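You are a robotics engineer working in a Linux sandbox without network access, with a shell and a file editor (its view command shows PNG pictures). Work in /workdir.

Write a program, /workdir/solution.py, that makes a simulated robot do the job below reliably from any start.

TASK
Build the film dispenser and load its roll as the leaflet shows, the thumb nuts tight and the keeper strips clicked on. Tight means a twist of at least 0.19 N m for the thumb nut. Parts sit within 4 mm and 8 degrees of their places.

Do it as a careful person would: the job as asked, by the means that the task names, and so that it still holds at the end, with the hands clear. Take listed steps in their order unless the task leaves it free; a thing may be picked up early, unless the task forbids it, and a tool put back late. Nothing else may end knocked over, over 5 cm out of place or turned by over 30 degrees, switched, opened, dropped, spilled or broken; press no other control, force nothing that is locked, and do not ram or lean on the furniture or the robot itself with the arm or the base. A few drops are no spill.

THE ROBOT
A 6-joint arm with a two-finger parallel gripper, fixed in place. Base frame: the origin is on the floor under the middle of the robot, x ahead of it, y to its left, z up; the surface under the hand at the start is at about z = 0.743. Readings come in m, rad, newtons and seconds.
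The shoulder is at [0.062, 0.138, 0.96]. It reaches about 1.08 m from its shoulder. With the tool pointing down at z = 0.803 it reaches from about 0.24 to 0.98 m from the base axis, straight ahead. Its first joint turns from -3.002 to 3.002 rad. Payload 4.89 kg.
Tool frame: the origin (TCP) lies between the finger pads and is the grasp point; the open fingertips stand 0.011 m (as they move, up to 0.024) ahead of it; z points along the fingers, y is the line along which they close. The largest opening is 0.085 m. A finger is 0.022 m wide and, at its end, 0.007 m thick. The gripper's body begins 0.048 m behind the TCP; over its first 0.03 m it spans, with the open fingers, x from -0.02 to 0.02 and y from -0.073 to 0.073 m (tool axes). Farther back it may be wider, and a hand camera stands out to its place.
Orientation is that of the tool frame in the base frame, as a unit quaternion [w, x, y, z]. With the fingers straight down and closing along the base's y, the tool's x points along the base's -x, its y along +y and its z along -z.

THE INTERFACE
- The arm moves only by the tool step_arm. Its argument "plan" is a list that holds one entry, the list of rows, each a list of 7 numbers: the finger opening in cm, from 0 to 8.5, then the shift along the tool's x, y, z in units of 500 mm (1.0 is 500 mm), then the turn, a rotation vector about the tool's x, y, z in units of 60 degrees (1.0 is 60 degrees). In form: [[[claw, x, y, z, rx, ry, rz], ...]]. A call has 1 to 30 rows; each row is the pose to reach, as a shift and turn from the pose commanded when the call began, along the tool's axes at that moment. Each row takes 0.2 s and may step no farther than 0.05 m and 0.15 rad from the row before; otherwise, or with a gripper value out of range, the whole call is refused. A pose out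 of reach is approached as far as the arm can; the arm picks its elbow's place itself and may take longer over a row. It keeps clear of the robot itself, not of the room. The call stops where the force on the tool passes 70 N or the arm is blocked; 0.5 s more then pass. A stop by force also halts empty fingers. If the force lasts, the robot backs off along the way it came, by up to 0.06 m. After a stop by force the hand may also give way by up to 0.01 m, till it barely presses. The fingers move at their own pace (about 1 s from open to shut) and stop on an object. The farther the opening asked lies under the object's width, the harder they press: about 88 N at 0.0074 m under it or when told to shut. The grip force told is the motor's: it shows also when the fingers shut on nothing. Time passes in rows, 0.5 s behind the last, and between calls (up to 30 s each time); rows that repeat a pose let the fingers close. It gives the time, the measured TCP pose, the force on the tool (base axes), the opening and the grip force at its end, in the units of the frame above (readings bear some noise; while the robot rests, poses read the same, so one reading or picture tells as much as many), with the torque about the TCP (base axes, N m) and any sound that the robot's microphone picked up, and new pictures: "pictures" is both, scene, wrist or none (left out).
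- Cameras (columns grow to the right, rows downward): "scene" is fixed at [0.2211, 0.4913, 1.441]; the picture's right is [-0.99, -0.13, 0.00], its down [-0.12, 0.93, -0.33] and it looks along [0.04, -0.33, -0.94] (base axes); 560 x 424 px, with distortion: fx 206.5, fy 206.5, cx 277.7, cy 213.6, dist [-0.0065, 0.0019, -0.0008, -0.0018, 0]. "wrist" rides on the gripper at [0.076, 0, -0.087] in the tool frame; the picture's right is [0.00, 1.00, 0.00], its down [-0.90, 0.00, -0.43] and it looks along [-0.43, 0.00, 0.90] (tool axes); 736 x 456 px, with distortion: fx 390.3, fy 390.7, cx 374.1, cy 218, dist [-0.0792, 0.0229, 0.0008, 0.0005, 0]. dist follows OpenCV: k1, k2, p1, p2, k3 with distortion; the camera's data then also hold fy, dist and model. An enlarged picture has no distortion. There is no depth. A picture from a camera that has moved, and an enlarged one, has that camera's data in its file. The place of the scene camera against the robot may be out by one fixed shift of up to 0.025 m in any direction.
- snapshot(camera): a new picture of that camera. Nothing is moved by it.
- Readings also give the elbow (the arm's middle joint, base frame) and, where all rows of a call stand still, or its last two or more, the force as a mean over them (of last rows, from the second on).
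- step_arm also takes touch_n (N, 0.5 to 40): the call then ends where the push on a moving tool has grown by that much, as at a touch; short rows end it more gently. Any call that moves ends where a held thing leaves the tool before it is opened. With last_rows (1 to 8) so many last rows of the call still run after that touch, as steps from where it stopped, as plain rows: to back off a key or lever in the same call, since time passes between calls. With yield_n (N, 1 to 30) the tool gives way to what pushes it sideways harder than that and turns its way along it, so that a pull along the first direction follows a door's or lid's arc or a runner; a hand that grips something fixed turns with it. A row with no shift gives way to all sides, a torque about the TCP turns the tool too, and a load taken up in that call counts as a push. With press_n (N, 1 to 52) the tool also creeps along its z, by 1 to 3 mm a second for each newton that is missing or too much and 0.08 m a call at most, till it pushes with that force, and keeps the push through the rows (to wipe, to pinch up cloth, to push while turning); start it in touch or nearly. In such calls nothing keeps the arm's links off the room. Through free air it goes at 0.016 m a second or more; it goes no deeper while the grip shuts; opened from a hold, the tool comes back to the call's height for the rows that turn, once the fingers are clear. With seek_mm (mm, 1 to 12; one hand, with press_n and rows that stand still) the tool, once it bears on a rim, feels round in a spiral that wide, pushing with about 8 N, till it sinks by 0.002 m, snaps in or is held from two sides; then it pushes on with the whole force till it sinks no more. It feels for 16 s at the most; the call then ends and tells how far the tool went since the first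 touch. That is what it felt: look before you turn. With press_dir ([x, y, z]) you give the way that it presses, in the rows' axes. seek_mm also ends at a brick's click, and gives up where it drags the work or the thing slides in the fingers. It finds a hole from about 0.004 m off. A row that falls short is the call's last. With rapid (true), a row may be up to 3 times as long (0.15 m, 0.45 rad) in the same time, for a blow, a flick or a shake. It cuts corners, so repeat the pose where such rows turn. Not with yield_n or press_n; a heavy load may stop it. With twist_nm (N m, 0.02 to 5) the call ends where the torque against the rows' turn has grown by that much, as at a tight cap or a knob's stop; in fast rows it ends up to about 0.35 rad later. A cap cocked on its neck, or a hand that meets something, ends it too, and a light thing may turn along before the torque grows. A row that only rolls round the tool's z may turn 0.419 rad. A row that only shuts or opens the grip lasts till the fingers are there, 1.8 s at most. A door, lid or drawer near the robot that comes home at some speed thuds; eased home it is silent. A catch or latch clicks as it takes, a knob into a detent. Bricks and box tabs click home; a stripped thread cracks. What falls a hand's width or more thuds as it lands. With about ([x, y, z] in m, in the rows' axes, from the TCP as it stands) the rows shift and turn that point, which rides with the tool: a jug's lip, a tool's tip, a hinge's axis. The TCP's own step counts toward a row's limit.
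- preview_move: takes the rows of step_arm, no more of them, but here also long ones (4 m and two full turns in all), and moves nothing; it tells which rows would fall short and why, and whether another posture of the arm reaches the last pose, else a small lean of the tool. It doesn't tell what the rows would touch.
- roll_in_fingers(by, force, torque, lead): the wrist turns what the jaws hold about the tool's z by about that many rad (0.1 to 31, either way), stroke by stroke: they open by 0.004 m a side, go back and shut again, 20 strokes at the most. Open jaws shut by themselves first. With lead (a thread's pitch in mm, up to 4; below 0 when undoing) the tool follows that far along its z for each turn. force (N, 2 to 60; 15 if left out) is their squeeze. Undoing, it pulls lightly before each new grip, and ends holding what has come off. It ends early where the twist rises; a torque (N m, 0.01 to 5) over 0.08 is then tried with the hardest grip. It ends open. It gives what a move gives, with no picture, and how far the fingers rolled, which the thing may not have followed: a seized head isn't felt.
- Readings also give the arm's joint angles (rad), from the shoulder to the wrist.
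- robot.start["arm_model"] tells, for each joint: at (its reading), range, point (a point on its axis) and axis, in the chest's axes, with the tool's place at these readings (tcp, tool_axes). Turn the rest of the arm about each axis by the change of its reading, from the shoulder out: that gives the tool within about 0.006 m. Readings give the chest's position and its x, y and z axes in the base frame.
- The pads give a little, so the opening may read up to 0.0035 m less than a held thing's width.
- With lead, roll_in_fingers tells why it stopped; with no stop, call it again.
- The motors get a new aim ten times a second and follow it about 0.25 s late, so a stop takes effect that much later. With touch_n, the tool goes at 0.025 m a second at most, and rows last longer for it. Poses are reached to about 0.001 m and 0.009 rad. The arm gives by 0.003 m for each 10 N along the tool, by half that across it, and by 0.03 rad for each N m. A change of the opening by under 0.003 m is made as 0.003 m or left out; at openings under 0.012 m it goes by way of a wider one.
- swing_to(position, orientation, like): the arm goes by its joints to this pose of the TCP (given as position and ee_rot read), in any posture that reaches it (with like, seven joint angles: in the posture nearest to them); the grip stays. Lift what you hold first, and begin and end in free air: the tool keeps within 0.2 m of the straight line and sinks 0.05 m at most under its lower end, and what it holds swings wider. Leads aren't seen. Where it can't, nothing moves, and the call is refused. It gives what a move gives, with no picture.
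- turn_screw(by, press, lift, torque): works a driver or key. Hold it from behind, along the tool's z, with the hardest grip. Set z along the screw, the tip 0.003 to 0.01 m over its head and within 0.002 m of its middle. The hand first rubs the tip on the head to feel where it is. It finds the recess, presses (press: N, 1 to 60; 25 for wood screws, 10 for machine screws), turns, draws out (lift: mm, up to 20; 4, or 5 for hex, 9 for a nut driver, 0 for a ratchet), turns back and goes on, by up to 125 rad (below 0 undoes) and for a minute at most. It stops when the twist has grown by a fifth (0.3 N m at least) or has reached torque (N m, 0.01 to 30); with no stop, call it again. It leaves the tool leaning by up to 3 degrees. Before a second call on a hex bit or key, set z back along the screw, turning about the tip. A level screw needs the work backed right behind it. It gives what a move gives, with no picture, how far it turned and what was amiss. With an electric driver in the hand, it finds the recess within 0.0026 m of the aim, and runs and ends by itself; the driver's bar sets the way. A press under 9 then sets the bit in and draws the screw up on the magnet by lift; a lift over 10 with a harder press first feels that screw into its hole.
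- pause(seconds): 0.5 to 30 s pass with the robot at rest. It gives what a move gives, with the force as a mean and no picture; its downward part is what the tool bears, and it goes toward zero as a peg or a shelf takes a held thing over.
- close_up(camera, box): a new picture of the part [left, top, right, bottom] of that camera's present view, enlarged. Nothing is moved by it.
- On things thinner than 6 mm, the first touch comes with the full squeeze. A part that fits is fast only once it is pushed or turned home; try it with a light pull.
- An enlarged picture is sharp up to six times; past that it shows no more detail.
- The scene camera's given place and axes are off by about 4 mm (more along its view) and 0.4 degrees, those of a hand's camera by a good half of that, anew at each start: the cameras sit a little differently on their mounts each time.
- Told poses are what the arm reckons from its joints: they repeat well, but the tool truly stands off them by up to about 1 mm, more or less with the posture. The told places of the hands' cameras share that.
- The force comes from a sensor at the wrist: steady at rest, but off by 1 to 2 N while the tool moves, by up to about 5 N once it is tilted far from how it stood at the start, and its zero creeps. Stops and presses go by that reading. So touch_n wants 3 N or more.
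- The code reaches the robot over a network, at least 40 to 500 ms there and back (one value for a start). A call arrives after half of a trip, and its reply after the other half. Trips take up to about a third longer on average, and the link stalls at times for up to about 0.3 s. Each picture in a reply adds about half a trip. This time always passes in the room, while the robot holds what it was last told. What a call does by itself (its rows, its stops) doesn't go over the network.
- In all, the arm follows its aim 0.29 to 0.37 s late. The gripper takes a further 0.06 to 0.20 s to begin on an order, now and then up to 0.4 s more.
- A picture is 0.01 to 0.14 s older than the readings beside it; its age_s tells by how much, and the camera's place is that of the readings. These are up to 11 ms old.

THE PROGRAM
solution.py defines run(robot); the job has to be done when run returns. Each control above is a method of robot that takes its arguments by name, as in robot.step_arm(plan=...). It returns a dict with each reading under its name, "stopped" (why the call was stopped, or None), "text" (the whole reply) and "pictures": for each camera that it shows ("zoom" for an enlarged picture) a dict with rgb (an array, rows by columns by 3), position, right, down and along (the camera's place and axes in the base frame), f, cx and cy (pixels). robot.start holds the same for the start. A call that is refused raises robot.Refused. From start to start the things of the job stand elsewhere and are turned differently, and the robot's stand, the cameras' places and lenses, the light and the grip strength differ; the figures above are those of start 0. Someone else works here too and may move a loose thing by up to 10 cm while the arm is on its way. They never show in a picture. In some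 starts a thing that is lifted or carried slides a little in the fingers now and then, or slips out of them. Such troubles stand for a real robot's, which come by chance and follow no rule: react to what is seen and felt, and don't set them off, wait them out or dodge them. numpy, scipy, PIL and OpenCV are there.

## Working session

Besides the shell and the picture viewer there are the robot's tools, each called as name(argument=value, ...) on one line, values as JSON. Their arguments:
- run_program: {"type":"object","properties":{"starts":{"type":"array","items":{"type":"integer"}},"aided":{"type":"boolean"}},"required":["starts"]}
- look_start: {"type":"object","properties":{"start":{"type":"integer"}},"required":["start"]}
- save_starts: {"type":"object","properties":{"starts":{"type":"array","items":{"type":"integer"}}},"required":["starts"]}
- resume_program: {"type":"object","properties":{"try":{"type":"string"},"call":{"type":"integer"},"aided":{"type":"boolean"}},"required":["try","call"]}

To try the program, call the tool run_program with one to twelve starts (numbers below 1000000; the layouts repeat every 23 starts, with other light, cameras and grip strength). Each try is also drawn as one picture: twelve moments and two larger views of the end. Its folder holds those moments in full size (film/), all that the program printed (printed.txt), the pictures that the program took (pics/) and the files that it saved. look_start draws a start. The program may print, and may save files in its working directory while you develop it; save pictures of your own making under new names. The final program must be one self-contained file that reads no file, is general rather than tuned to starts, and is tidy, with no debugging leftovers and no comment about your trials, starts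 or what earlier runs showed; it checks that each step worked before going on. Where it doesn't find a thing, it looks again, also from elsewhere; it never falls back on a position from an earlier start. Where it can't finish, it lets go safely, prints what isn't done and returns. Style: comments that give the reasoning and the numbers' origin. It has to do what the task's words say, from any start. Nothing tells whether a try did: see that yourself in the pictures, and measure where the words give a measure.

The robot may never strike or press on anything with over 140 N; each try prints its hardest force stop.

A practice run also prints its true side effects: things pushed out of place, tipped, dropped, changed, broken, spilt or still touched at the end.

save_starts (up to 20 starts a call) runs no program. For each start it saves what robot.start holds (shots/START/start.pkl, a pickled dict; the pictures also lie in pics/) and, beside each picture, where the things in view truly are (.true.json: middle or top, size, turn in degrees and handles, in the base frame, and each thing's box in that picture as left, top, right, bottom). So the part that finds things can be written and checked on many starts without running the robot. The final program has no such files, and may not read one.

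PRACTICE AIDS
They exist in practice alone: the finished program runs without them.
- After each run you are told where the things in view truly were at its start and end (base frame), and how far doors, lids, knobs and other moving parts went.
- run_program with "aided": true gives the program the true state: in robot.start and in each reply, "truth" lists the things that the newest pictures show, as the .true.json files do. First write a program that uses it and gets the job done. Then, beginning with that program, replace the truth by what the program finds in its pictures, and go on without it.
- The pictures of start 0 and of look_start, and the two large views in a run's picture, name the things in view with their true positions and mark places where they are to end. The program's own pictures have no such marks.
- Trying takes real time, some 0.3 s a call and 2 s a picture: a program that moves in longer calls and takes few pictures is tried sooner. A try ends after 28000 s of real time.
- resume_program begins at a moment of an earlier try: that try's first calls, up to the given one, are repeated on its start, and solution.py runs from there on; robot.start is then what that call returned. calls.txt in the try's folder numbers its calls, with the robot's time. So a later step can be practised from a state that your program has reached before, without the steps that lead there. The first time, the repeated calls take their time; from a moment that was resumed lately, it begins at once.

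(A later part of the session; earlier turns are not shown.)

```bash
cd /workdir; ls; ls src dev runs; wc -l src/*; cat src/00_head.py src/10_geometry.py src/20_shapes.py
```

```text
dev
dump.py
pics
runs
shots
solution.py
src
start0
dev:
cal1.py
common.py
dims.py
exp_common.py
lay.py
lib.py
mk.sh
mont.py

runs:
003_start0
004_start0
005_start0
006_start0
007_start0
008_start0
010_start0
010_start6
011_start0
012_start1
013_start0
014_start0

src:
00_head.py
10_geometry.py
20_shapes.py
30_parts.py
40_camera.py
50_arm.py
   14 src/00_head.py
   78 src/10_geometry.py
  137 src/20_shapes.py
  153 src/30_parts.py
  183 src/40_camera.py
  146 src/50_arm.py
  711 total
"""Builds the film dispenser as its leaflet shows and loads the roll."""

import functools
import itertools
from types import SimpleNamespace

import cv2
import numpy as np
from scipy.optimize import least_squares
from scipy.spatial.transform import Rotation

PIXEL_ORIGIN = 0.5


# --------------------------------------------------------------------------
# Geometry. A pose is a 4 x 4 matrix in the robot's base frame, in metres.
# --------------------------------------------------------------------------

MM = 0.001
DEG = np.pi / 180
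UP = np.array([0.0, 0.0, 1.0])


def make_pose(place=(0, 0, 0), axes=None):
    pose = np.eye(4)
    pose[:3, 3] = place
    if axes is not None:
        pose[:3, :3] = axes
    return pose


def shift(x=0.0, y=0.0, z=0.0):
    return make_pose((x, y, z))


def turn(x=0.0, y=0.0, z=0.0):
    return make_pose(axes=cv2.Rodrigues(np.array([x, y, z], float))[0])


def nudge(change):
    """The pose of a change given as three shifts and a rotation vector."""
    return shift(*change[:3]) @ turn(*change[3:6])


def inverse(pose):
    return make_pose(-pose[:3, :3].T @ pose[:3, 3], pose[:3, :3].T)


def apply(pose, points):
    return np.asarray(points, float) @ pose[:3, :3].T + pose[:3, 3]


def rotation_vector(pose):
    return Rotation.from_matrix(pose[:3, :3]).as_rotvec()


def length(vector):
    return np.linalg.norm(vector, axis=-1)


def unit(vector):
    vector = np.asarray(vector, float)
    return vector / (length(vector)[..., None] + 1e-12)


def wrap(angle, period=2 * np.pi):
    return (angle + period / 2) % period - period / 2


def bearing(vector):
    return np.arctan2(vector[1], vector[0])


def level(angle):
    """The level unit vector with this bearing."""
    return np.array([np.cos(angle), np.sin(angle), 0.0])


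def turn_onto(start, goal):
    """The least rotation that takes one direction to another."""
    axis = np.cross(start, goal)
    return turn(*unit(axis) * np.arctan2(length(axis), np.dot(start, goal)))


def turned_about(pose, point, rotation):
    return shift(*point) @ rotation @ shift(*-np.asarray(point)) @ pose


def raised(pose, by):
    return shift(z=by) @ pose


# --------------------------------------------------------------------------
# Shapes. A shape lists the edges that a camera can see and the solids that
# hide other edges.
# --------------------------------------------------------------------------

class Shape:
    def __init__(self):
        self.lines = []      # (from, to)
        self.rings = []      # (centre, axis number, radius)
        self.flanks = []     # (foot, axis number, radius, length): outlines of cylinders
        self.boxes = []      # (low corner, high corner)
        self.tubes = []      # (foot, axis number, radius, length, bore radius)

    def line(self, *corners):
        self.lines += [(np.array(a, float), np.array(b, float)) for a, b in zip(corners, corners[1:])]

    def ring(self, centre, axis, radius):
        self.rings.append((np.array(centre, float), axis, radius))

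    def box(self, low, high):
        self.boxes.append((np.minimum(low, high).astype(float), np.maximum(low, high).astype(float)))

    def tube(self, foot, axis, radius, size, bore=0.0):
        self.tubes.append((np.array(foot, float), axis, radius, size, bore))
        self.flanks.append((np.array(foot, float), axis, radius, size))

    def frame(self, x0, x1, y0, y1, z):
        self.line((x0, y0, z), (x1, y0, z), (x1, y1, z), (x0, y1, z), (x0, y0, z))

    def edge_points(self, eye, spacing):
        """Points along all edges as seen from eye, and the edges' directions there."""
        lines = list(self.lines)
        for foot, axis, radius, size in self.flanks:
            along = np.eye(3)[axis]
            toward = (eye - foot) * (1 - along)
            near = radius / max(length(toward), 1e-9)
            if near < 0.5:
                for side in (-1, 1):
                    out = near * unit(toward) + side * np.sqrt(1 - near ** 2) * np.cross(along, unit(toward))
                    lines.append((foot + radius * out, foot + radius * out + size * along))
        points, directions = [], []
        for a, b in lines:
            count = max(1, int(length(b - a) / spacing))
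            points.append(a + np.outer((np.arange(count) + 0.5) / count, b - a))
            directions.append(np.tile(unit(b - a), (count, 1)))
        for centre, axis, radius in self.rings:
            angles = np.linspace(0, 2 * np.pi, max(10, int(2 * np.pi * radius / spacing)), endpoint=False)
            u, v = np.eye(3)[(axis + 1) % 3], np.eye(3)[(axis + 2) % 3]
            points.append(centre + radius * (np.outer(np.cos(angles), u) + np.outer(np.sin(angles), v)))
            directions.append(np.outer(-np.sin(angles), u) + np.outer(np.cos(angles), v))
        return np.vstack(points), np.vstack(directions)

    def hides(self, points, eye, margin):
        """Which points lie behind the solids, these being swollen by margin."""
        ray = eye - points
        ray[np.abs(ray) < 1e-9] = 1e-9
        hidden = np.zeros(len(points), bool)
        for low, high in self.boxes:
            a, b = (low - margin - points) / ray, (high + margin - points) / ray
            hidden |= np.maximum(np.minimum(a, b).max(1), 0) < np.minimum(np.maximum(a, b).min(1), 1)
        for foot, axis, radius, size, bore in self.tubes:
            start = points - foot
            a, b = (-margin - start[:, axis]) / ray[:, axis], (size + margin - start[:, axis]) / ray[:, axis]
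            p, d = np.delete(start, axis, 1), np.delete(ray, axis, 1)
            nearest = -(p * d).sum(1) / (d * d).sum(1)
            miss = length(p + nearest[:, None] * d)
            outer = np.sqrt(np.maximum((radius + margin) ** 2 - miss ** 2, 0)) / length(d)
            enter = np.maximum(np.maximum(np.minimum(a, b), nearest - outer), 0)
            leave = np.minimum(np.minimum(np.maximum(a, b), nearest + outer), 1)
            through = enter < leave
            if bore > max(margin, 0):
                inner = np.sqrt(np.maximum((bore - margin) ** 2 - miss ** 2, 0)) / length(d)
                through &= (enter < nearest - inner) | (leave > nearest + inner)
            hidden |= through
        return hidden

    def distance(self, points):
        """How far the points are from the nearest solid (0 inside)."""
        gaps = [length(np.maximum(np.maximum(low - points, points - high), 0)) for low, high in self.boxes]
        for foot, axis, radius, size, bore in self.tubes:
            offset = points - foot
            out = length(np.delete(offset, axis, -1))
            gaps.append(np.hypot(np.maximum(np.maximum(out - radius, bore - out), 0),
                                 np.maximum(np.maximum(-offset[..., axis], offset[..., axis] - size), 0)))
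        return np.min(gaps, 0)

    def skin(self, spacing):
        """Points spread over the solids' surfaces."""
        def steps(a, b):
            return np.linspace(a, b, int(np.ceil((b - a) / spacing)) + 1)

        points = []
        for low, high in self.boxes:
            grid = np.stack(np.meshgrid(*map(steps, low, high)), -1).reshape(-1, 3)
            points.append(grid[((grid == low) | (grid == high)).any(1)])
        for foot, axis, radius, size, bore in self.tubes:
            circles = [(radius, at) for at in steps(0, size)]
            circles += [(r, at) for r in steps(bore, radius)[:-1] for at in (0, size)]
            for r, at in circles:
                angles = np.linspace(0, 2 * np.pi, int(2 * np.pi * r / spacing) + 4, endpoint=False)
                circle = np.column_stack([np.full(len(angles), at), r * np.cos(angles), r * np.sin(angles)])
                points.append(foot + np.roll(circle, axis, 1))
        return np.vstack(points)


class Body:
    """A shape at a pose; scale is the length in metres of one unit of the shape."""

    def __init__(self, kind, pose, scale, shape=None):
        self.kind, self.pose, self.scale = kind, pose, scale
        self.shape = shape or SHAPES[kind]

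    @property
    def place(self):
        return self.pose[:3, 3]

    def at(self, pose):
        return Body(self.kind, pose, self.scale, self.shape)

    def to_world(self, points):
        return apply(self.pose, np.asarray(points, float) * self.scale)

    def to_own(self, points):
        return apply(inverse(self.pose), points) / self.scale

    def distance(self, points):
        return self.shape.distance(self.to_own(points)) * self.scale

    def skin(self):
        return self.to_world(skin_of(self.shape))


@functools.lru_cache(maxsize=64)
def skin_of(shape):
    return shape.skin(4.0)
```

```bash
cd /workdir; cat src/30_parts.py src/40_camera.py
```

```text
# --------------------------------------------------------------------------
# The kit. Its parts keep their proportions, so the figures below, measured in
# close-ups, are millimetres for a base 300 mm long; the program measures the
# base and scales them. Each part's origin is in the middle of its underside,
# z up, but a rod (roller, bar, roll) has it in its centre. Long parts lie along x.
# --------------------------------------------------------------------------

# The plate stands on feet; y points to the rear, where the cheeks go.
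BASE = SimpleNamespace(half_length=149.85, half_width=103.9, underside=4.1, top=9.8, stud_x=126.6,
                       stud_row=36.7, stud_radius=2.85, stud_top=30.0, socket_y=-68.45,
                       socket_radius=13.95, socket_bore=8.8, socket_top=21.7)
# The wall stands on the foot's edge at -y. Each slot has a place along x and a floor.
CHEEK = SimpleNamespace(half_length=61.7, half_width=29.93, foot=4.2, wall=7.42, top=42.8, hole_x=31.75,
                        hole_y=14.05, hole_radius=3.43, roller_slot=19.65, roller_floor=20.2,
                        bar_slot=49.6, bar_floor=25.8, half_slot=4.3, chamfer=2.2)
NUT = SimpleNamespace(radius=11.8, top=16.7, collar_radius=7.5, collar=5.4, bore=3.2)
ROLLER = SimpleNamespace(radius=11.1, half_body=81.1, chamfer=1.1, pin_radius=3.8, half_length=90.6)
BAR = SimpleNamespace(radius=6.05, half_body=81.1, chamfer=1.3, pin_radius=3.8, half_length=90.6)
# The film roll's "pins" are the ends of its card core.
ROLL = SimpleNamespace(radius=21.0, half_body=73.7, chamfer=0.5, pin_radius=17.85, half_length=75.95)
KEEPER = SimpleNamespace(half_length=65.05, half_width=6.5, top=11.9, skirt=5.0)
POST = SimpleNamespace(radius=8.4, shoulder=29.6, pin_radius=4.75, top=35.5)
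DISH = SimpleNamespace(radius=35.55, inner=32.75, top=22.1, floor=5.4, hole=5.2)
RODS = {"roller": ROLLER, "bar": BAR, "roll": ROLL}


def stud_places():
    """The studs' feet on the base: rear left, rear right, front left, front right."""
    return [np.array([side * BASE.stud_x, BASE.stud_row + row * CHEEK.hole_x, BASE.top])
            for row in (1, -1) for side in (-1, 1)]


def base_shape():
    shape, x, y = Shape(), BASE.half_length, BASE.half_width
    shape.box((-x, -y, BASE.underside), (x, y, BASE.top))
    shape.frame(-x, x, -y, y, BASE.top)
    shape.frame(-x, x, -y, y, BASE.underside)
    for foot in stud_places():
        shape.tube(foot, 2, BASE.stud_radius, BASE.stud_top - BASE.top - 1)
        shape.ring((*foot[:2], BASE.stud_top), 2, BASE.stud_radius - 1)
    shape.tube((0, BASE.socket_y, BASE.top), 2, BASE.socket_radius, BASE.socket_top - BASE.top, BASE.socket_bore)
    shape.ring((0, BASE.socket_y, BASE.socket_top), 2, BASE.socket_radius)
    return shape


def cheek_shape():
    shape, c = Shape(), CHEEK
    x, y, face = c.half_length, c.half_width, c.wall - c.half_width
    shape.box((-x, -y, 0), (x, y, c.foot))
    shape.frame(-x, x, face, y, c.foot)
    shape.frame(-x, x, -y, y, 0)
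    slots = [(-c.bar_slot, c.bar_floor), (-c.roller_slot, c.roller_floor),
             (c.roller_slot, c.roller_floor), (c.bar_slot, c.bar_floor)]
    outline, left = [(-x, c.foot)], -x
    for middle, floor in [*slots, (x + c.half_slot, c.foot)]:
        right = middle - c.half_slot
        shape.box((left, -y, 0), (right, face, c.top - c.chamfer))
        shape.box((left + c.chamfer, -y, 0), (right - c.chamfer, face, c.top))
        outline += [(left, c.top - c.chamfer), (left + c.chamfer, c.top), (right - c.chamfer, c.top),
                    (right, c.top - c.chamfer), (right, floor)]
        left = middle + c.half_slot
        if left < x:
            shape.box((right - 1, -y, 0), (left + 1, face, floor))
            outline.append((left, floor))
    for side in (-y, face):
        shape.line(*[(along, side, up) for along, up in outline])
    for side in (-1, 1):
        shape.ring((side * c.hole_x, c.hole_y, c.foot), 2, c.hole_radius)
    return shape


def nut_shape():
    shape = Shape()
    shape.tube((0, 0, NUT.collar), 2, NUT.radius, NUT.top - NUT.collar, NUT.bore)
    shape.tube((0, 0, 0), 2, NUT.collar_radius, NUT.collar, NUT.bore)
    for height, radius in ((NUT.top, NUT.radius), (NUT.top, NUT.bore), (NUT.collar, NUT.radius),
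                           (0, NUT.collar_radius), (0, NUT.bore)):
        shape.ring((0, 0, height), 2, radius)
    return shape


def rod_shape(rod):
    shape, straight = Shape(), rod.half_body - rod.chamfer
    shape.tube((-straight, 0, 0), 0, rod.radius, 2 * straight)
    for side in (-1, 1):
        shape.tube((min(side * rod.half_body, side * rod.half_length), 0, 0), 0, rod.pin_radius,
                   rod.half_length - rod.half_body)
        shape.ring((side * straight, 0, 0), 0, rod.radius)
        shape.ring((side * rod.half_length, 0, 0), 0, rod.pin_radius)
    return shape


def keeper_shape():
    shape, x, y = Shape(), KEEPER.half_length, KEEPER.half_width
    shape.box((-x, -y, 0), (x, y, KEEPER.top))
    for height in (0, KEEPER.top):
        shape.frame(-x, x, -y, y, height)
    for corner in ((x, y), (x, -y), (-x, y), (-x, -y)):
        shape.line((*corner, 0), (*corner, KEEPER.top))
    return shape


def post_shape():
    shape = Shape()
    shape.tube((0, 0, 0), 2, POST.radius, POST.shoulder)
    shape.tube((0, 0, POST.shoulder), 2, POST.pin_radius, POST.top - POST.shoulder - 1.5)
    for height, radius in ((0, POST.radius), (POST.shoulder, POST.radius), (POST.top, POST.pin_radius - 1.2)):
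        shape.ring((0, 0, height), 2, radius)
    return shape


def dish_shape():
    shape = Shape()
    shape.tube((0, 0, 0), 2, DISH.radius, DISH.top, DISH.inner)
    shape.tubes.append((np.zeros(3), 2, DISH.radius, DISH.floor, DISH.hole))
    for height, radius in ((0, DISH.radius), (DISH.top, DISH.radius), (DISH.top, DISH.inner),
                           (DISH.floor, DISH.inner), (DISH.floor, DISH.hole), (0, DISH.hole)):
        shape.ring((0, 0, height), 2, radius)
    return shape


def kit_shapes():
    return {"base": base_shape(), "cheek": cheek_shape(), "nut": nut_shape(), "keeper": keeper_shape(),
            "post": post_shape(), "dish": dish_shape(), **{kind: rod_shape(rod) for kind, rod in RODS.items()}}


SHAPES = kit_shapes()


def fingertip(opening):
    """How far the fingertips stand ahead of the TCP.

    The fingers swing on 57.5 mm links, from 11 mm ahead when open to 24 mm when shut."""
    return np.sqrt(0.0575 ** 2 - (opening / 2 - 0.0055) ** 2) - 0.033


@functools.lru_cache(maxsize=None)
def hand_shape(opening_mm):
    """The hand in the tool frame, in millimetres: pads, fingers, links, body and both cameras."""
    shape, pad, tip = Shape(), opening_mm / 2, fingertip(opening_mm * MM) / MM
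    for side in (-1, 1):
        shape.box((-11, side * pad, tip - 38), (11, side * (pad + 7.5), tip))
        shape.box((-8, side * pad, tip - 38), (8, side * (pad + 11), tip - 4))
        shape.box((-8, side * pad, tip - 38), (8, side * (pad + 14), tip - 9))
        shape.box((-14, side * (pad + 1), tip - 55), (14, side * (pad + 22), tip - 34))
        shape.box((-20, side * (pad + 1), -75), (20, side * (pad + 33), tip - 41))
    shape.box((-20, -62, -110), (20, 62, -48))
    shape.tube((0, 0, -300), 2, 45, 235)
    shape.box((0, -20, -125), (102, 20, -80))
    shape.box((-90, -22, -135), (0, 22, -80))
    return shape


# --------------------------------------------------------------------------
# Pictures, and fitting a body's edges to them.
# --------------------------------------------------------------------------

class Picture:
    """A picture with its camera. mount_error corrects the told camera pose."""

    def __init__(self, data, mount_error=np.eye(4), hand=()):
        self.rgb = np.asarray(data["rgb"])
        axes = np.column_stack([data["right"], data["down"], data["along"]])
        self.told = make_pose(data["position"], Rotation.from_matrix(axes).as_matrix())
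        self.pose = self.told @ mount_error
        self.focal = np.array([data["f"], data.get("fy", data["f"])], float)
        self.centre = np.array([data["cx"], data["cy"]], float) - PIXEL_ORIGIN
        self.dist = np.array(data.get("dist", np.zeros(5)), float)
        self.size = np.array(self.rgb.shape[1::-1])
        self.hand = list(hand)
        self._slopes = {}

    @property
    def eye(self):
        return self.pose[:3, 3]

    def to_pixels(self, in_camera):
        depth = np.maximum(in_camera[..., 2], 1e-3)
        # Far outside the picture the distortion polynomial means nothing.
        x, y = np.clip(in_camera[..., 0] / depth, -2, 2), np.clip(in_camera[..., 1] / depth, -2, 2)
        k1, k2, p1, p2, k3 = self.dist
        r2 = x * x + y * y
        gain = 1 + r2 * (k1 + r2 * (k2 + r2 * k3))
        bent = np.stack([x * gain + 2 * p1 * x * y + p2 * (r2 + 2 * x * x),
                         y * gain + 2 * p2 * x * y + p1 * (r2 + 2 * y * y)], -1)
        return bent * self.focal + self.centre

    def project(self, points):
        return self.to_pixels(apply(inverse(self.pose), points))

    def rays(self, pixels):
        pixels = np.asarray(pixels, float)
        bent = ((pixels - self.centre) / self.focal).reshape(-1, 1, 2)
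        flat = cv2.undistortPoints(bent, np.eye(3), self.dist).reshape(pixels.shape)
        return np.concatenate([flat, np.ones_like(flat[..., :1])], -1) @ self.pose[:3, :3].T

    def on_level(self, pixels, height):
        rays = self.rays(pixels)
        return self.eye + rays * (height - self.eye[2]) / np.minimum(rays[..., 2:], -1e-3)

    def contains(self, pixels, border=0):
        return ((pixels >= border) & (pixels <= self.size - 1 - border)).all(-1)

    def shows(self, points, others=(), border=4):
        """Which points are in the picture and not behind the hand or the other bodies."""
        seen = self.contains(self.project(points), border)
        for body in [*self.hand, *others]:
            if seen.any():
                seen[seen] = ~body.shape.hides(body.to_own(points[seen]), body.to_own(self.eye), 0.8)
        return seen

    def slopes(self, shrink):
        """Colour gradients of the picture, shrunk that many times, and the size of their grain.

        They are taken of the logarithm, so that an edge counts alike in light and in shade."""
        if shrink not in self._slopes:
            image = np.log(self.rgb.astype(np.float32) + 25)
            image = cv2.GaussianBlur(image, (0, 0), 0.7 * shrink)[::shrink, ::shrink]
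            across, down = (cv2.Scharr(image, -1, *order, scale=1 / 32) for order in ((1, 0), (0, 1)))
            self._slopes[shrink] = across, down, float(np.median(length(across[::3, ::3])))
        return self._slopes[shrink]


def sample(image, pixels):
    return cv2.remap(image, pixels.astype(np.float32), None, cv2.INTER_LINEAR, borderMode=cv2.BORDER_REPLICATE)


class EdgeProbe:
    """A body's visible edge points in one picture, with the picture's edges beside each.

    offsets (pixels along the normal) and strengths (0 to 1) list the likeliest edges per point;
    rates tells how each point moves along its normal with a small change of the body's pose."""

    def __init__(self, body, picture, others, shrink, reach):
        self.picture = picture
        eye = body.to_own(picture.eye)
        pixel = max(body.distance(picture.eye), 0.08) / picture.focal[0] / body.scale
        points, directions = body.shape.edge_points(eye, min(5 * pixel * np.sqrt(shrink), 4.0))
        keep = ~body.shape.hides(points, eye, -0.15)
        facing = keep.sum()
        keep[keep] = picture.shows(body.to_world(points[keep]), others, 3 * shrink)
        self.share_seen = keep.sum() / max(facing, 1)
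        self.points = points[keep]
        self.pixels = picture.project(body.to_world(self.points))
        tangents = unit(picture.project(body.to_world(self.points + 0.1 * directions[keep])) - self.pixels)
        self.normals = tangents[:, ::-1] * (1, -1)
        moved = [picture.project(body.at(body.pose @ nudge(1e-5 * change)).to_world(self.points))
                 for change in np.eye(6)]
        self.rates = np.column_stack([((m - self.pixels) * self.normals).sum(1) / 1e-5 for m in moved])
        self.offsets = self.strengths = np.zeros((0, 6))
        if keep.any():
            self._find_edges(tangents, shrink, reach)

    def _find_edges(self, tangents, shrink, reach):
        across, down, grain = self.picture.slopes(shrink)
        line = self.pixels[:, None] / shrink + np.arange(-reach, reach + 1)[:, None] * self.normals[:, None]
        gx, gy = (np.mean([sample(slope, line + side * tangents[:, None]) for side in (-1.5, 0, 1.5)], 0)
                  for slope in (across, down))
        nx, ny = self.normals[:, 0, None, None], self.normals[:, 1, None, None]
        steep, askew = length(gx * nx + gy * ny), length(gx * ny - gy * nx)
        before, peak, after = steep[:, :-2], steep[:, 1:-1], steep[:, 2:]
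        clear = np.maximum(peak - 2 * askew[:, 1:-1] - grain, 0)
        strength = clear / (clear + 0.02) * ((peak > before) & (peak >= after))
        offset = np.arange(1 - reach, reach) + 0.5 * (after - before) / np.maximum(2 * peak - before - after, 1e-6)
        best = np.argsort(-strength, 1)[:, :6]
        self.strengths = np.take_along_axis(strength, best, 1)
        self.offsets = np.take_along_axis(offset, best, 1) * shrink * (self.strengths > 0)

    def matches(self, within):
        """The points that have an edge within so many pixels, and that edge's offset."""
        near = self.strengths * (np.abs(self.offsets) < within)
        best = near.argmax(1)[:, None]
        return np.take_along_axis(near, best, 1)[:, 0] > 0.2, np.take_along_axis(self.offsets, best, 1)[:, 0]


class Fit:
    """The pose near body.pose at which the body's edges lie best on those of the pictures.

    spread gives the doubt about that pose along and about the body's own axes (m, rad; 0 holds
    it fixed). Many trial poses are weighed on shrunk pictures, so that a neighbouring edge
    can't trap the search, and the best is refined on ever finer ones. support is the share of
    the visible edge points that end on an edge."""

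    def __init__(self, body, pictures, spread, others=()):
        spread = np.asarray(spread, float)
        first = [EdgeProbe(body, picture, others, 1, 4) for picture in pictures]
        doubt = [np.percentile(length(p.rates * spread), 80) if len(p.points) else 1.0 for p in first]
        # The search covers 2.5 times the doubt in at most 24 pixels of the shrunk picture.
        shrinks = 2 ** np.clip(np.ceil(np.log2(np.maximum(doubt, 0.1) * 2.5 / 24)), 0, 3).astype(int)
        self.body, total, reach = body, np.zeros(6), int(np.clip(max(doubt / shrinks) * 2.5, 6, 24))
        for stage in range(int(np.log2(shrinks.max())) + 3):
            probes = [EdgeProbe(self.body, p, others, s, reach) for p, s in zip(pictures, shrinks)]
            if sum(len(probe.points) for probe in probes) < 8:
                break
            total += self._best_step(probes, shrinks, spread, total, reach, search=stage == 0)
            self.body = body.at(body.pose @ nudge(total * spread))
            shrinks, reach = np.maximum(shrinks // (2 if stage else 1), 1), 6
        self.probes = [EdgeProbe(self.body, picture, others, 1, 6) for picture in pictures]
        # Edges are rounded by some tenths of a millimetre, which shows in enlarged pictures.
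        slack = [max(1.2, 0.35 * MM * p.focal[0] / length(p.eye - self.body.place)) for p in pictures]
        found = np.concatenate([probe.matches(within)[0] for probe, within in zip(self.probes, slack)])
        self.support = found.mean() if len(found) >= 8 else 0.0
        self.share_seen = max(probe.share_seen for probe in self.probes)
        self.change = total * spread

    @staticmethod
    def _best_step(probes, shrinks, spread, so_far, reach, search):
        """The change of pose, in units of spread, that the probes' edges favour."""
        rates = np.vstack([p.rates / s for p, s in zip(probes, shrinks)]) * spread
        offsets = np.vstack([p.offsets / s for p, s in zip(probes, shrinks)]).astype(np.float32)
        strengths = np.vstack([p.strengths for p in probes]).astype(np.float32)
        if search:
            thin = slice(None, None, len(rates) // 300 + 1)
            rates, offsets, strengths = rates[thin], offsets[thin], strengths[thin]
        # Neighbouring points err alike, so all of them count as 60 independent ones at most.
        weight, no_edge = min(1.0, 60 / len(rates)), 0.15

        def weigh(steps, blur):
            miss = offsets - (steps @ rates.T).astype(np.float32)[..., None]
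            pull = strengths * np.exp(-0.5 * (miss / np.float32(blur)) ** 2)
            likelihood = pull.sum(-1) + no_edge
            merit = weight * np.log(pull.max(-1) + no_edge).sum(-1) - 0.5 * ((steps + so_far) ** 2).sum(-1)
            return merit, pull / likelihood[..., None]

        steps, blurs = np.zeros((1, 6)), [2.0, 1.5, 1.0, 1.0, 0.8, 0.8]
        if search:
            trials = np.random.default_rng(0).normal(size=(1200, 6)) * (spread > 0)
            blurs = np.geomspace(max(reach / 7, 1.5), 0.9, 8)
            steps = np.vstack([steps, trials[np.argsort(-weigh(trials, blurs[0])[0])[:40]]])
        for blur in blurs:
            share = weigh(steps, blur)[1] * weight / blur ** 2
            stiffness = (rates.T * share.sum(-1)[:, None]) @ rates + np.eye(6)
            steps = np.linalg.solve(stiffness, ((share * offsets).sum(-1) @ rates - so_far)[..., None])[..., 0]
        return steps[weigh(steps, blurs[-1])[0].argmax()]
```

```bash
cd /workdir; cat src/50_arm.py; cat dev/exp_common.py; cat dev/mk.sh; cat dev/lib.py
```

```text
# --------------------------------------------------------------------------
# The arm.
# --------------------------------------------------------------------------

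WIDE_OPEN = 0.085
ROW_TIME = 0.2
MAX_ROLL = 2.85  # of the last joint, which ends at 2.96 rad


class Setback(Exception):
    """A step didn't work out; the caller may look again and retry."""


class Arm:
    """Moves the tool between poses and keeps track of the commanded one, to which rows refer."""

    def __init__(self, robot):
        self.robot = robot
        model = robot.start["arm_model"]
        points, axes = np.array(model["point"]), np.array(model["axis"])
        self.shoulder = points[0] + robot.start["chest position"]
        self.full_stretch = sum(length(np.cross(points[b] - points[a], axes[1])) for a, b in ((1, 3), (3, 4)))
        self.side_offset = (points[5] - points[0]) @ axes[1]
        self.wrist_link = abs((points[6] - points[5]) @ axes[5])
        self.hand_link = (model["tcp"] - points[5]) @ axes[6]
        self.opening = min(robot.start["width"], WIDE_OPEN)
        self.force_zero = np.zeros(3)
        self.note(robot.start)
        self.commanded = self.pose

    def note(self, reply):
        w, x, y, z = reply["ee_rot"]
        self.pose = make_pose(reply["position"], Rotation.from_quat([x, y, z, w]).as_matrix())
        self.force = np.array(reply.get("mean force", reply["force"])) - self.force_zero
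        self.width, self.reply = reply["width"], reply
        return reply

    @property
    def place(self):
        return self.pose[:3, 3]

    def outward(self, place):
        return unit((place - self.shoulder) * (1, 1, 0))

    def radius(self, place):
        return length((place - self.shoulder)[..., :2])

    def _wrist(self, place, pointing):
        """The tool's x axis with the last joint at zero, and the span from shoulder to wrist."""
        knuckle = place - self.hand_link * pointing - self.shoulder
        swing = bearing(knuckle) - np.arcsin(min(self.side_offset / length(knuckle[:2]), 1))
        zero = unit(np.cross(level(swing + np.pi / 2), pointing))
        wrist = knuckle + self.wrist_link * zero
        return zero, np.hypot(wrist @ level(swing), wrist[2])

    def pose_with(self, place, pointing, roll):
        zero = self._wrist(place, pointing)[0]
        return make_pose(place, np.column_stack([zero, np.cross(pointing, zero), pointing])) @ turn(z=roll)

    def roll_of(self, pose):
        zero = self._wrist(pose[:3, 3], pose[:3, 2])[0]
        return np.arctan2(-zero @ pose[:3, 1], zero @ pose[:3, 0])

    def reaches(self, pose, spare=0.003):
        span = self._wrist(pose[:3, 3], pose[:3, 2])[1]
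        return 0.2 < span < self.full_stretch - spare and abs(self.roll_of(pose)) < MAX_ROLL

    def between(self, start, goal, shares):
        """Poses on the straight way; the last joint turns evenly, so it never meets its ends."""
        first, last = self.roll_of(start), self.roll_of(goal)
        return [self.pose_with((1 - s) * start[:3, 3] + s * goal[:3, 3],
                               unit((1 - s) * start[:3, 2] + s * goal[:3, 2]), (1 - s) * first + s * last)
                for s in shares]

    def way(self, start, goal, speed):
        """Rows from start to goal, each within the limits of 0.05 m and 0.15 rad."""
        count = int(np.ceil(length(goal[:3, 3] - start[:3, 3]) / min(speed * ROW_TIME, 0.048))) or 1
        while True:
            poses = self.between(start, goal, np.arange(count + 1) / count)
            worst = max(length(rotation_vector(inverse(a) @ b)) for a, b in zip(poses, poses[1:]))
            if worst < 0.14:
                return poses[1:]
            count = int(count * worst / 0.14) + 1

    def rows(self, poses, openings=None, **options):
        """One step_arm call through these poses."""
        openings = openings or [self.opening] * len(poses)
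        steps = [inverse(self.commanded) @ pose for pose in poses]
        # Rows are carried out to 0.1 mm; rounding them here keeps the bookkeeping exact.
        steps = [np.concatenate([step[:3, 3], rotation_vector(step)]).round(4) for step in steps]
        plan = [[100 * float(opening), *(step[:3] / 0.5).tolist(), *(step[3:] / (60 * DEG)).tolist()]
                for opening, step in zip(openings, steps)]
        reply = self.note(self.robot.step_arm(plan=[plan], **options))
        self.opening = openings[-1]
        self.commanded = self.commanded @ nudge(steps[-1])
        self.reconcile()
        return reply

    def reconcile(self):
        """Takes the commanded pose from the readings where a stop or a press has changed it.

        The arm gives by 0.3 mm per newton along the tool and half that across it. Differences
        within its dead band (0.6 mm, 0.007 rad) say nothing."""
        give = self.pose[:3, :3].T @ self.force * (0.15 * MM, 0.15 * MM, 0.3 * MM)
        error = inverse(self.commanded) @ self.pose @ shift(*-give * (length(self.force) > 3))
        moved, turned = error[:3, 3], rotation_vector(error)
        self.commanded = self.commanded @ nudge([*moved * (np.abs(moved) > 0.8 * MM),
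                                                 *turned * (np.abs(turned) > 0.008)])

    def move(self, *goals, speed=0.24, rest=0, **options):
        """Goes through the goals and rests for some rows. Returns why it stopped early, if it did."""
        poses = [self.commanded]
        for goal in goals:
            poses += self.way(poses[-1], goal, speed)
        poses = poses[1:] + poses[-1:] * rest
        while poses:
            # A call has 30 rows, and a rotation vector flips over at half a turn.
            count = sum(1 for _ in itertools.takewhile(
                lambda pose: length(rotation_vector(inverse(self.commanded) @ pose)) < 2.4, poses[:30]))
            stopped = self.rows(poses[:count], **options)["stopped"]
            if stopped:
                return stopped
            poses = poses[count:]
        return None

    def settle(self, goal):
        """Goes to goal as exactly as the dead band allows."""
        self.move(goal, speed=0.05, rest=1)
        for _ in range(3):
            error = goal[:3, 3] - self.place
            if length(error[:2]) < 0.45 * MM:
                break
            self.move(shift(*error[:2]) @ self.commanded, rest=1)

    def set_opening(self, opening):
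        self.rows([self.commanded] * 2, [float(np.clip(opening, 0, WIDE_OPEN))] * 2)

    def tare(self):
        """Takes the present force, read at rest in free air, as zero."""
        self.force_zero, self.force = self.force_zero + self.force, np.zeros(3)

    def hand(self, pose=None, opening=None):
        opening = self.width if opening is None else opening
        return Body("hand", self.pose if pose is None else pose, MM, hand_shape(int(round(opening / MM))))


import pickle,time
np.set_printoptions(suppress=True,precision=2,linewidth=200)
MOUNT=make_pose([0.0770,-0.0003,-0.0862],np.column_stack([[0,1,0],[-0.9027,0,-0.4302],[-0.4302,0,0.9027]]))
C0=nudge([*(MOUNT[:3,:3].T@np.array([-4.9,2.05,6.3])*MM),*(np.array([.3,-.07,-.017])*DEG)])
S=0.9952*MM
NAME={'base':'dispenser base','cheek':'side cheek','nut':'thumb nut','keeper':'keeper strip','post':'dish post','dish':'cup dish','roller':'cradle roller','bar':'guide bar','roll':'narrow film roll'}
def true_body(kind,t,S):
    z=t['centre'][2] if kind in RODS else t['foot_top_z'][0]
    return Body(kind,shift(*t['centre'][:2],z)@turn(z=(t['yaw']-(90 if kind in('cheek','keeper') else 0))*DEG),S)
def finger_shape(w):
    s=Shape(); s.boxes=hand_shape(w).boxes[:10]; return s
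def overlay(probes,pic=None,k=1):
    pic=pic or probes[0].picture
    im=cv2.resize(pic.rgb[:,:,::-1],None,fx=k,fy=k,interpolation=cv2.INTER_CUBIC)
    for p in probes:
        ok,off=p.matches(1.5)
        for q,o in zip(p.pixels,ok): cv2.circle(im,tuple(int(round(v*16)) for v in (q+.5)*k-.5),14,(0,255,0) if o else (0,0,255),-1,cv2.LINE_AA,4)
    return im
DOWN=turn(y=np.pi)
class X:
    def __init__(s,robot):
        s.robot=robot; s.arm=Arm(robot); s.n=0; s.t0=time.time(); s.T=robot.snapshot(camera='scene')['truth']
    def get(s,k): return [true_body(k,t,S) for t in s.T if t['name']==NAME[k]]
    def truth(s,k):
        s.T=s.robot.snapshot(camera='wrist')['truth']; print('   truth',[(t['centre'],t['yaw'],t['tilt']) for t in s.T if t['name']==NAME[k]])
    def pic(s):
        d=s.robot.snapshot(camera='wrist')['pictures']['wrist']
        return Picture(d,C0,[Body('hand',s.arm.pose,MM,finger_shape(int(s.arm.width*1000+1)))])
    def show(s,*fits):
        cv2.imwrite(f'o{s.n:02d}.png',overlay([f.probes[0] for f in fits])); print('   pic',s.n,[(f.body.kind,round(float(f.support),2),(f.change*1000).round(1).tolist()) for f in fits]); s.n+=1
    def say(s,what):
        r=s.arm.reply; extra=[l for l in r['text'].split('\n') if l.split(':')[0] not in ('clock','position','ee_rot','force','moment','width','gripper_force','joint angles','elbow','chest position','chest axes','mean force',"joints allow a turn about the tool's z of")]
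        print(what,r['clock'],round(time.time()-s.t0),s.arm.place*1000,'F',s.arm.force,'M',r['moment'],'w',r['width'],r['gripper_force'],'q6',r['joint angles'][6],extra)
    def best(s,poses): return min(poses,key=lambda p:abs(s.arm.roll_of(p)))
    def go(s,goal,z=0.88,**kw):
        a=s.arm; up=lambda p:raised(p,max(0,z-p[2,3]))
        return a.move(up(a.commanded),up(goal),goal,**kw)
    def pick(s,b,grips,opening,squeeze,width,spread=(.002,.002,.001,0,0,.02)):
        a=s.arm
        g=min(grips,key=lambda g:abs(a.roll_of(b.pose@g)))
        a.opening=WIDE_OPEN
        s.go(raised(b.pose@g,0.05),rest=2)
        f=Fit(b,[s.pic()],spread); s.show(f); b=f.body
        a.opening=opening
        a.move(raised(b.pose@g,0.03),rest=3); a.tare(); a.move(b.pose@g,touch_n=8); a.settle(b.pose@g); s.say('at grasp')
        a.set_opening(width-squeeze); s.say('shut')
        return inverse(a.pose)@b.pose
    def hover(s,kind,grip,base,seats,h,fitted=(),spread=(.001,.0005,.001,.01,.02,.01)):
        a=s.arm
        seat=min(seats,key=lambda q:abs(a.roll_of(base.pose@q@inverse(grip))))
        s.go(raised(base.pose@seat@inverse(grip),h),rest=2); a.tare()
        p=s.pic(); held=Body(kind,a.pose@grip,S)
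        f=Fit(held,[p],spread); fb=Fit(base,[p],[.001,.001,.0004,0,0,.004],[f.body,*fitted]); fs=[Fit(b,[p],[.0005,.0005,.0003,0,0,.004],[f.body,*[o for o in fitted if o is not b]]) for b in fitted]; s.show(f,fb,*[q for q in fs if q.support])
        return inverse(a.pose)@f.body.pose,fb.body,seat,[q.body for q in fs]
def cheek_seat(side): return shift(*np.array([side*(BASE.stud_x-CHEEK.hole_y),BASE.stud_row,BASE.top])*S)@turn(z=-side*np.pi/2)
cd /workdir; cat src/00_head.py src/10_geometry.py src/20_shapes.py src/30_parts.py src/40_camera.py src/50_arm.py dev/exp_common.py - > solution.py
import functools,cv2,numpy as np,pickle,glob,sys,time
from types import SimpleNamespace
from scipy.spatial.transform import Rotation
from scipy.optimize import least_squares
sys.path.insert(0,'/workdir/dev')
from mont import mont
np.set_printoptions(suppress=True,precision=3,linewidth=200)
PIXEL_ORIGIN=0.5
for f in ['10_geometry','20_shapes','30_parts','40_camera']:
    exec(compile(open(f'/workdir/src/{f}.py').read(),f'/workdir/src/{f}.py','exec'))
def overlay(probes,pic=None,k=1):
    pic=pic or probes[0].picture
    im=cv2.resize(pic.rgb[:,:,::-1],None,fx=k,fy=k,interpolation=cv2.INTER_CUBIC)
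    for p in probes:
        ok,off=p.matches(1.5)
        for q,o in zip(p.pixels,ok): cv2.circle(im,tuple(int(round(v*16)) for v in (q+.5)*k-.5),14,(0,255,0) if o else (0,0,255),-1,cv2.LINE_AA,4)
    return im
load=lambda f:pickle.load(open(f,'rb'))
MOUNT=make_pose([0.0770,-0.0003,-0.0862],np.column_stack([[0,1,0],[-0.9027,0,-0.4302],[-0.4302,0,0.9027]]))
def finger_shape(w):
    s=Shape(); s.boxes=hand_shape(w).boxes[:10]; return s
def wpic(f,C=np.eye(4),w=85):
    d=load(f); p=Picture(d,C); p.hand=[Body('hand',p.told@inverse(MOUNT),MM,finger_shape(w))]; p.data=d; return p
```

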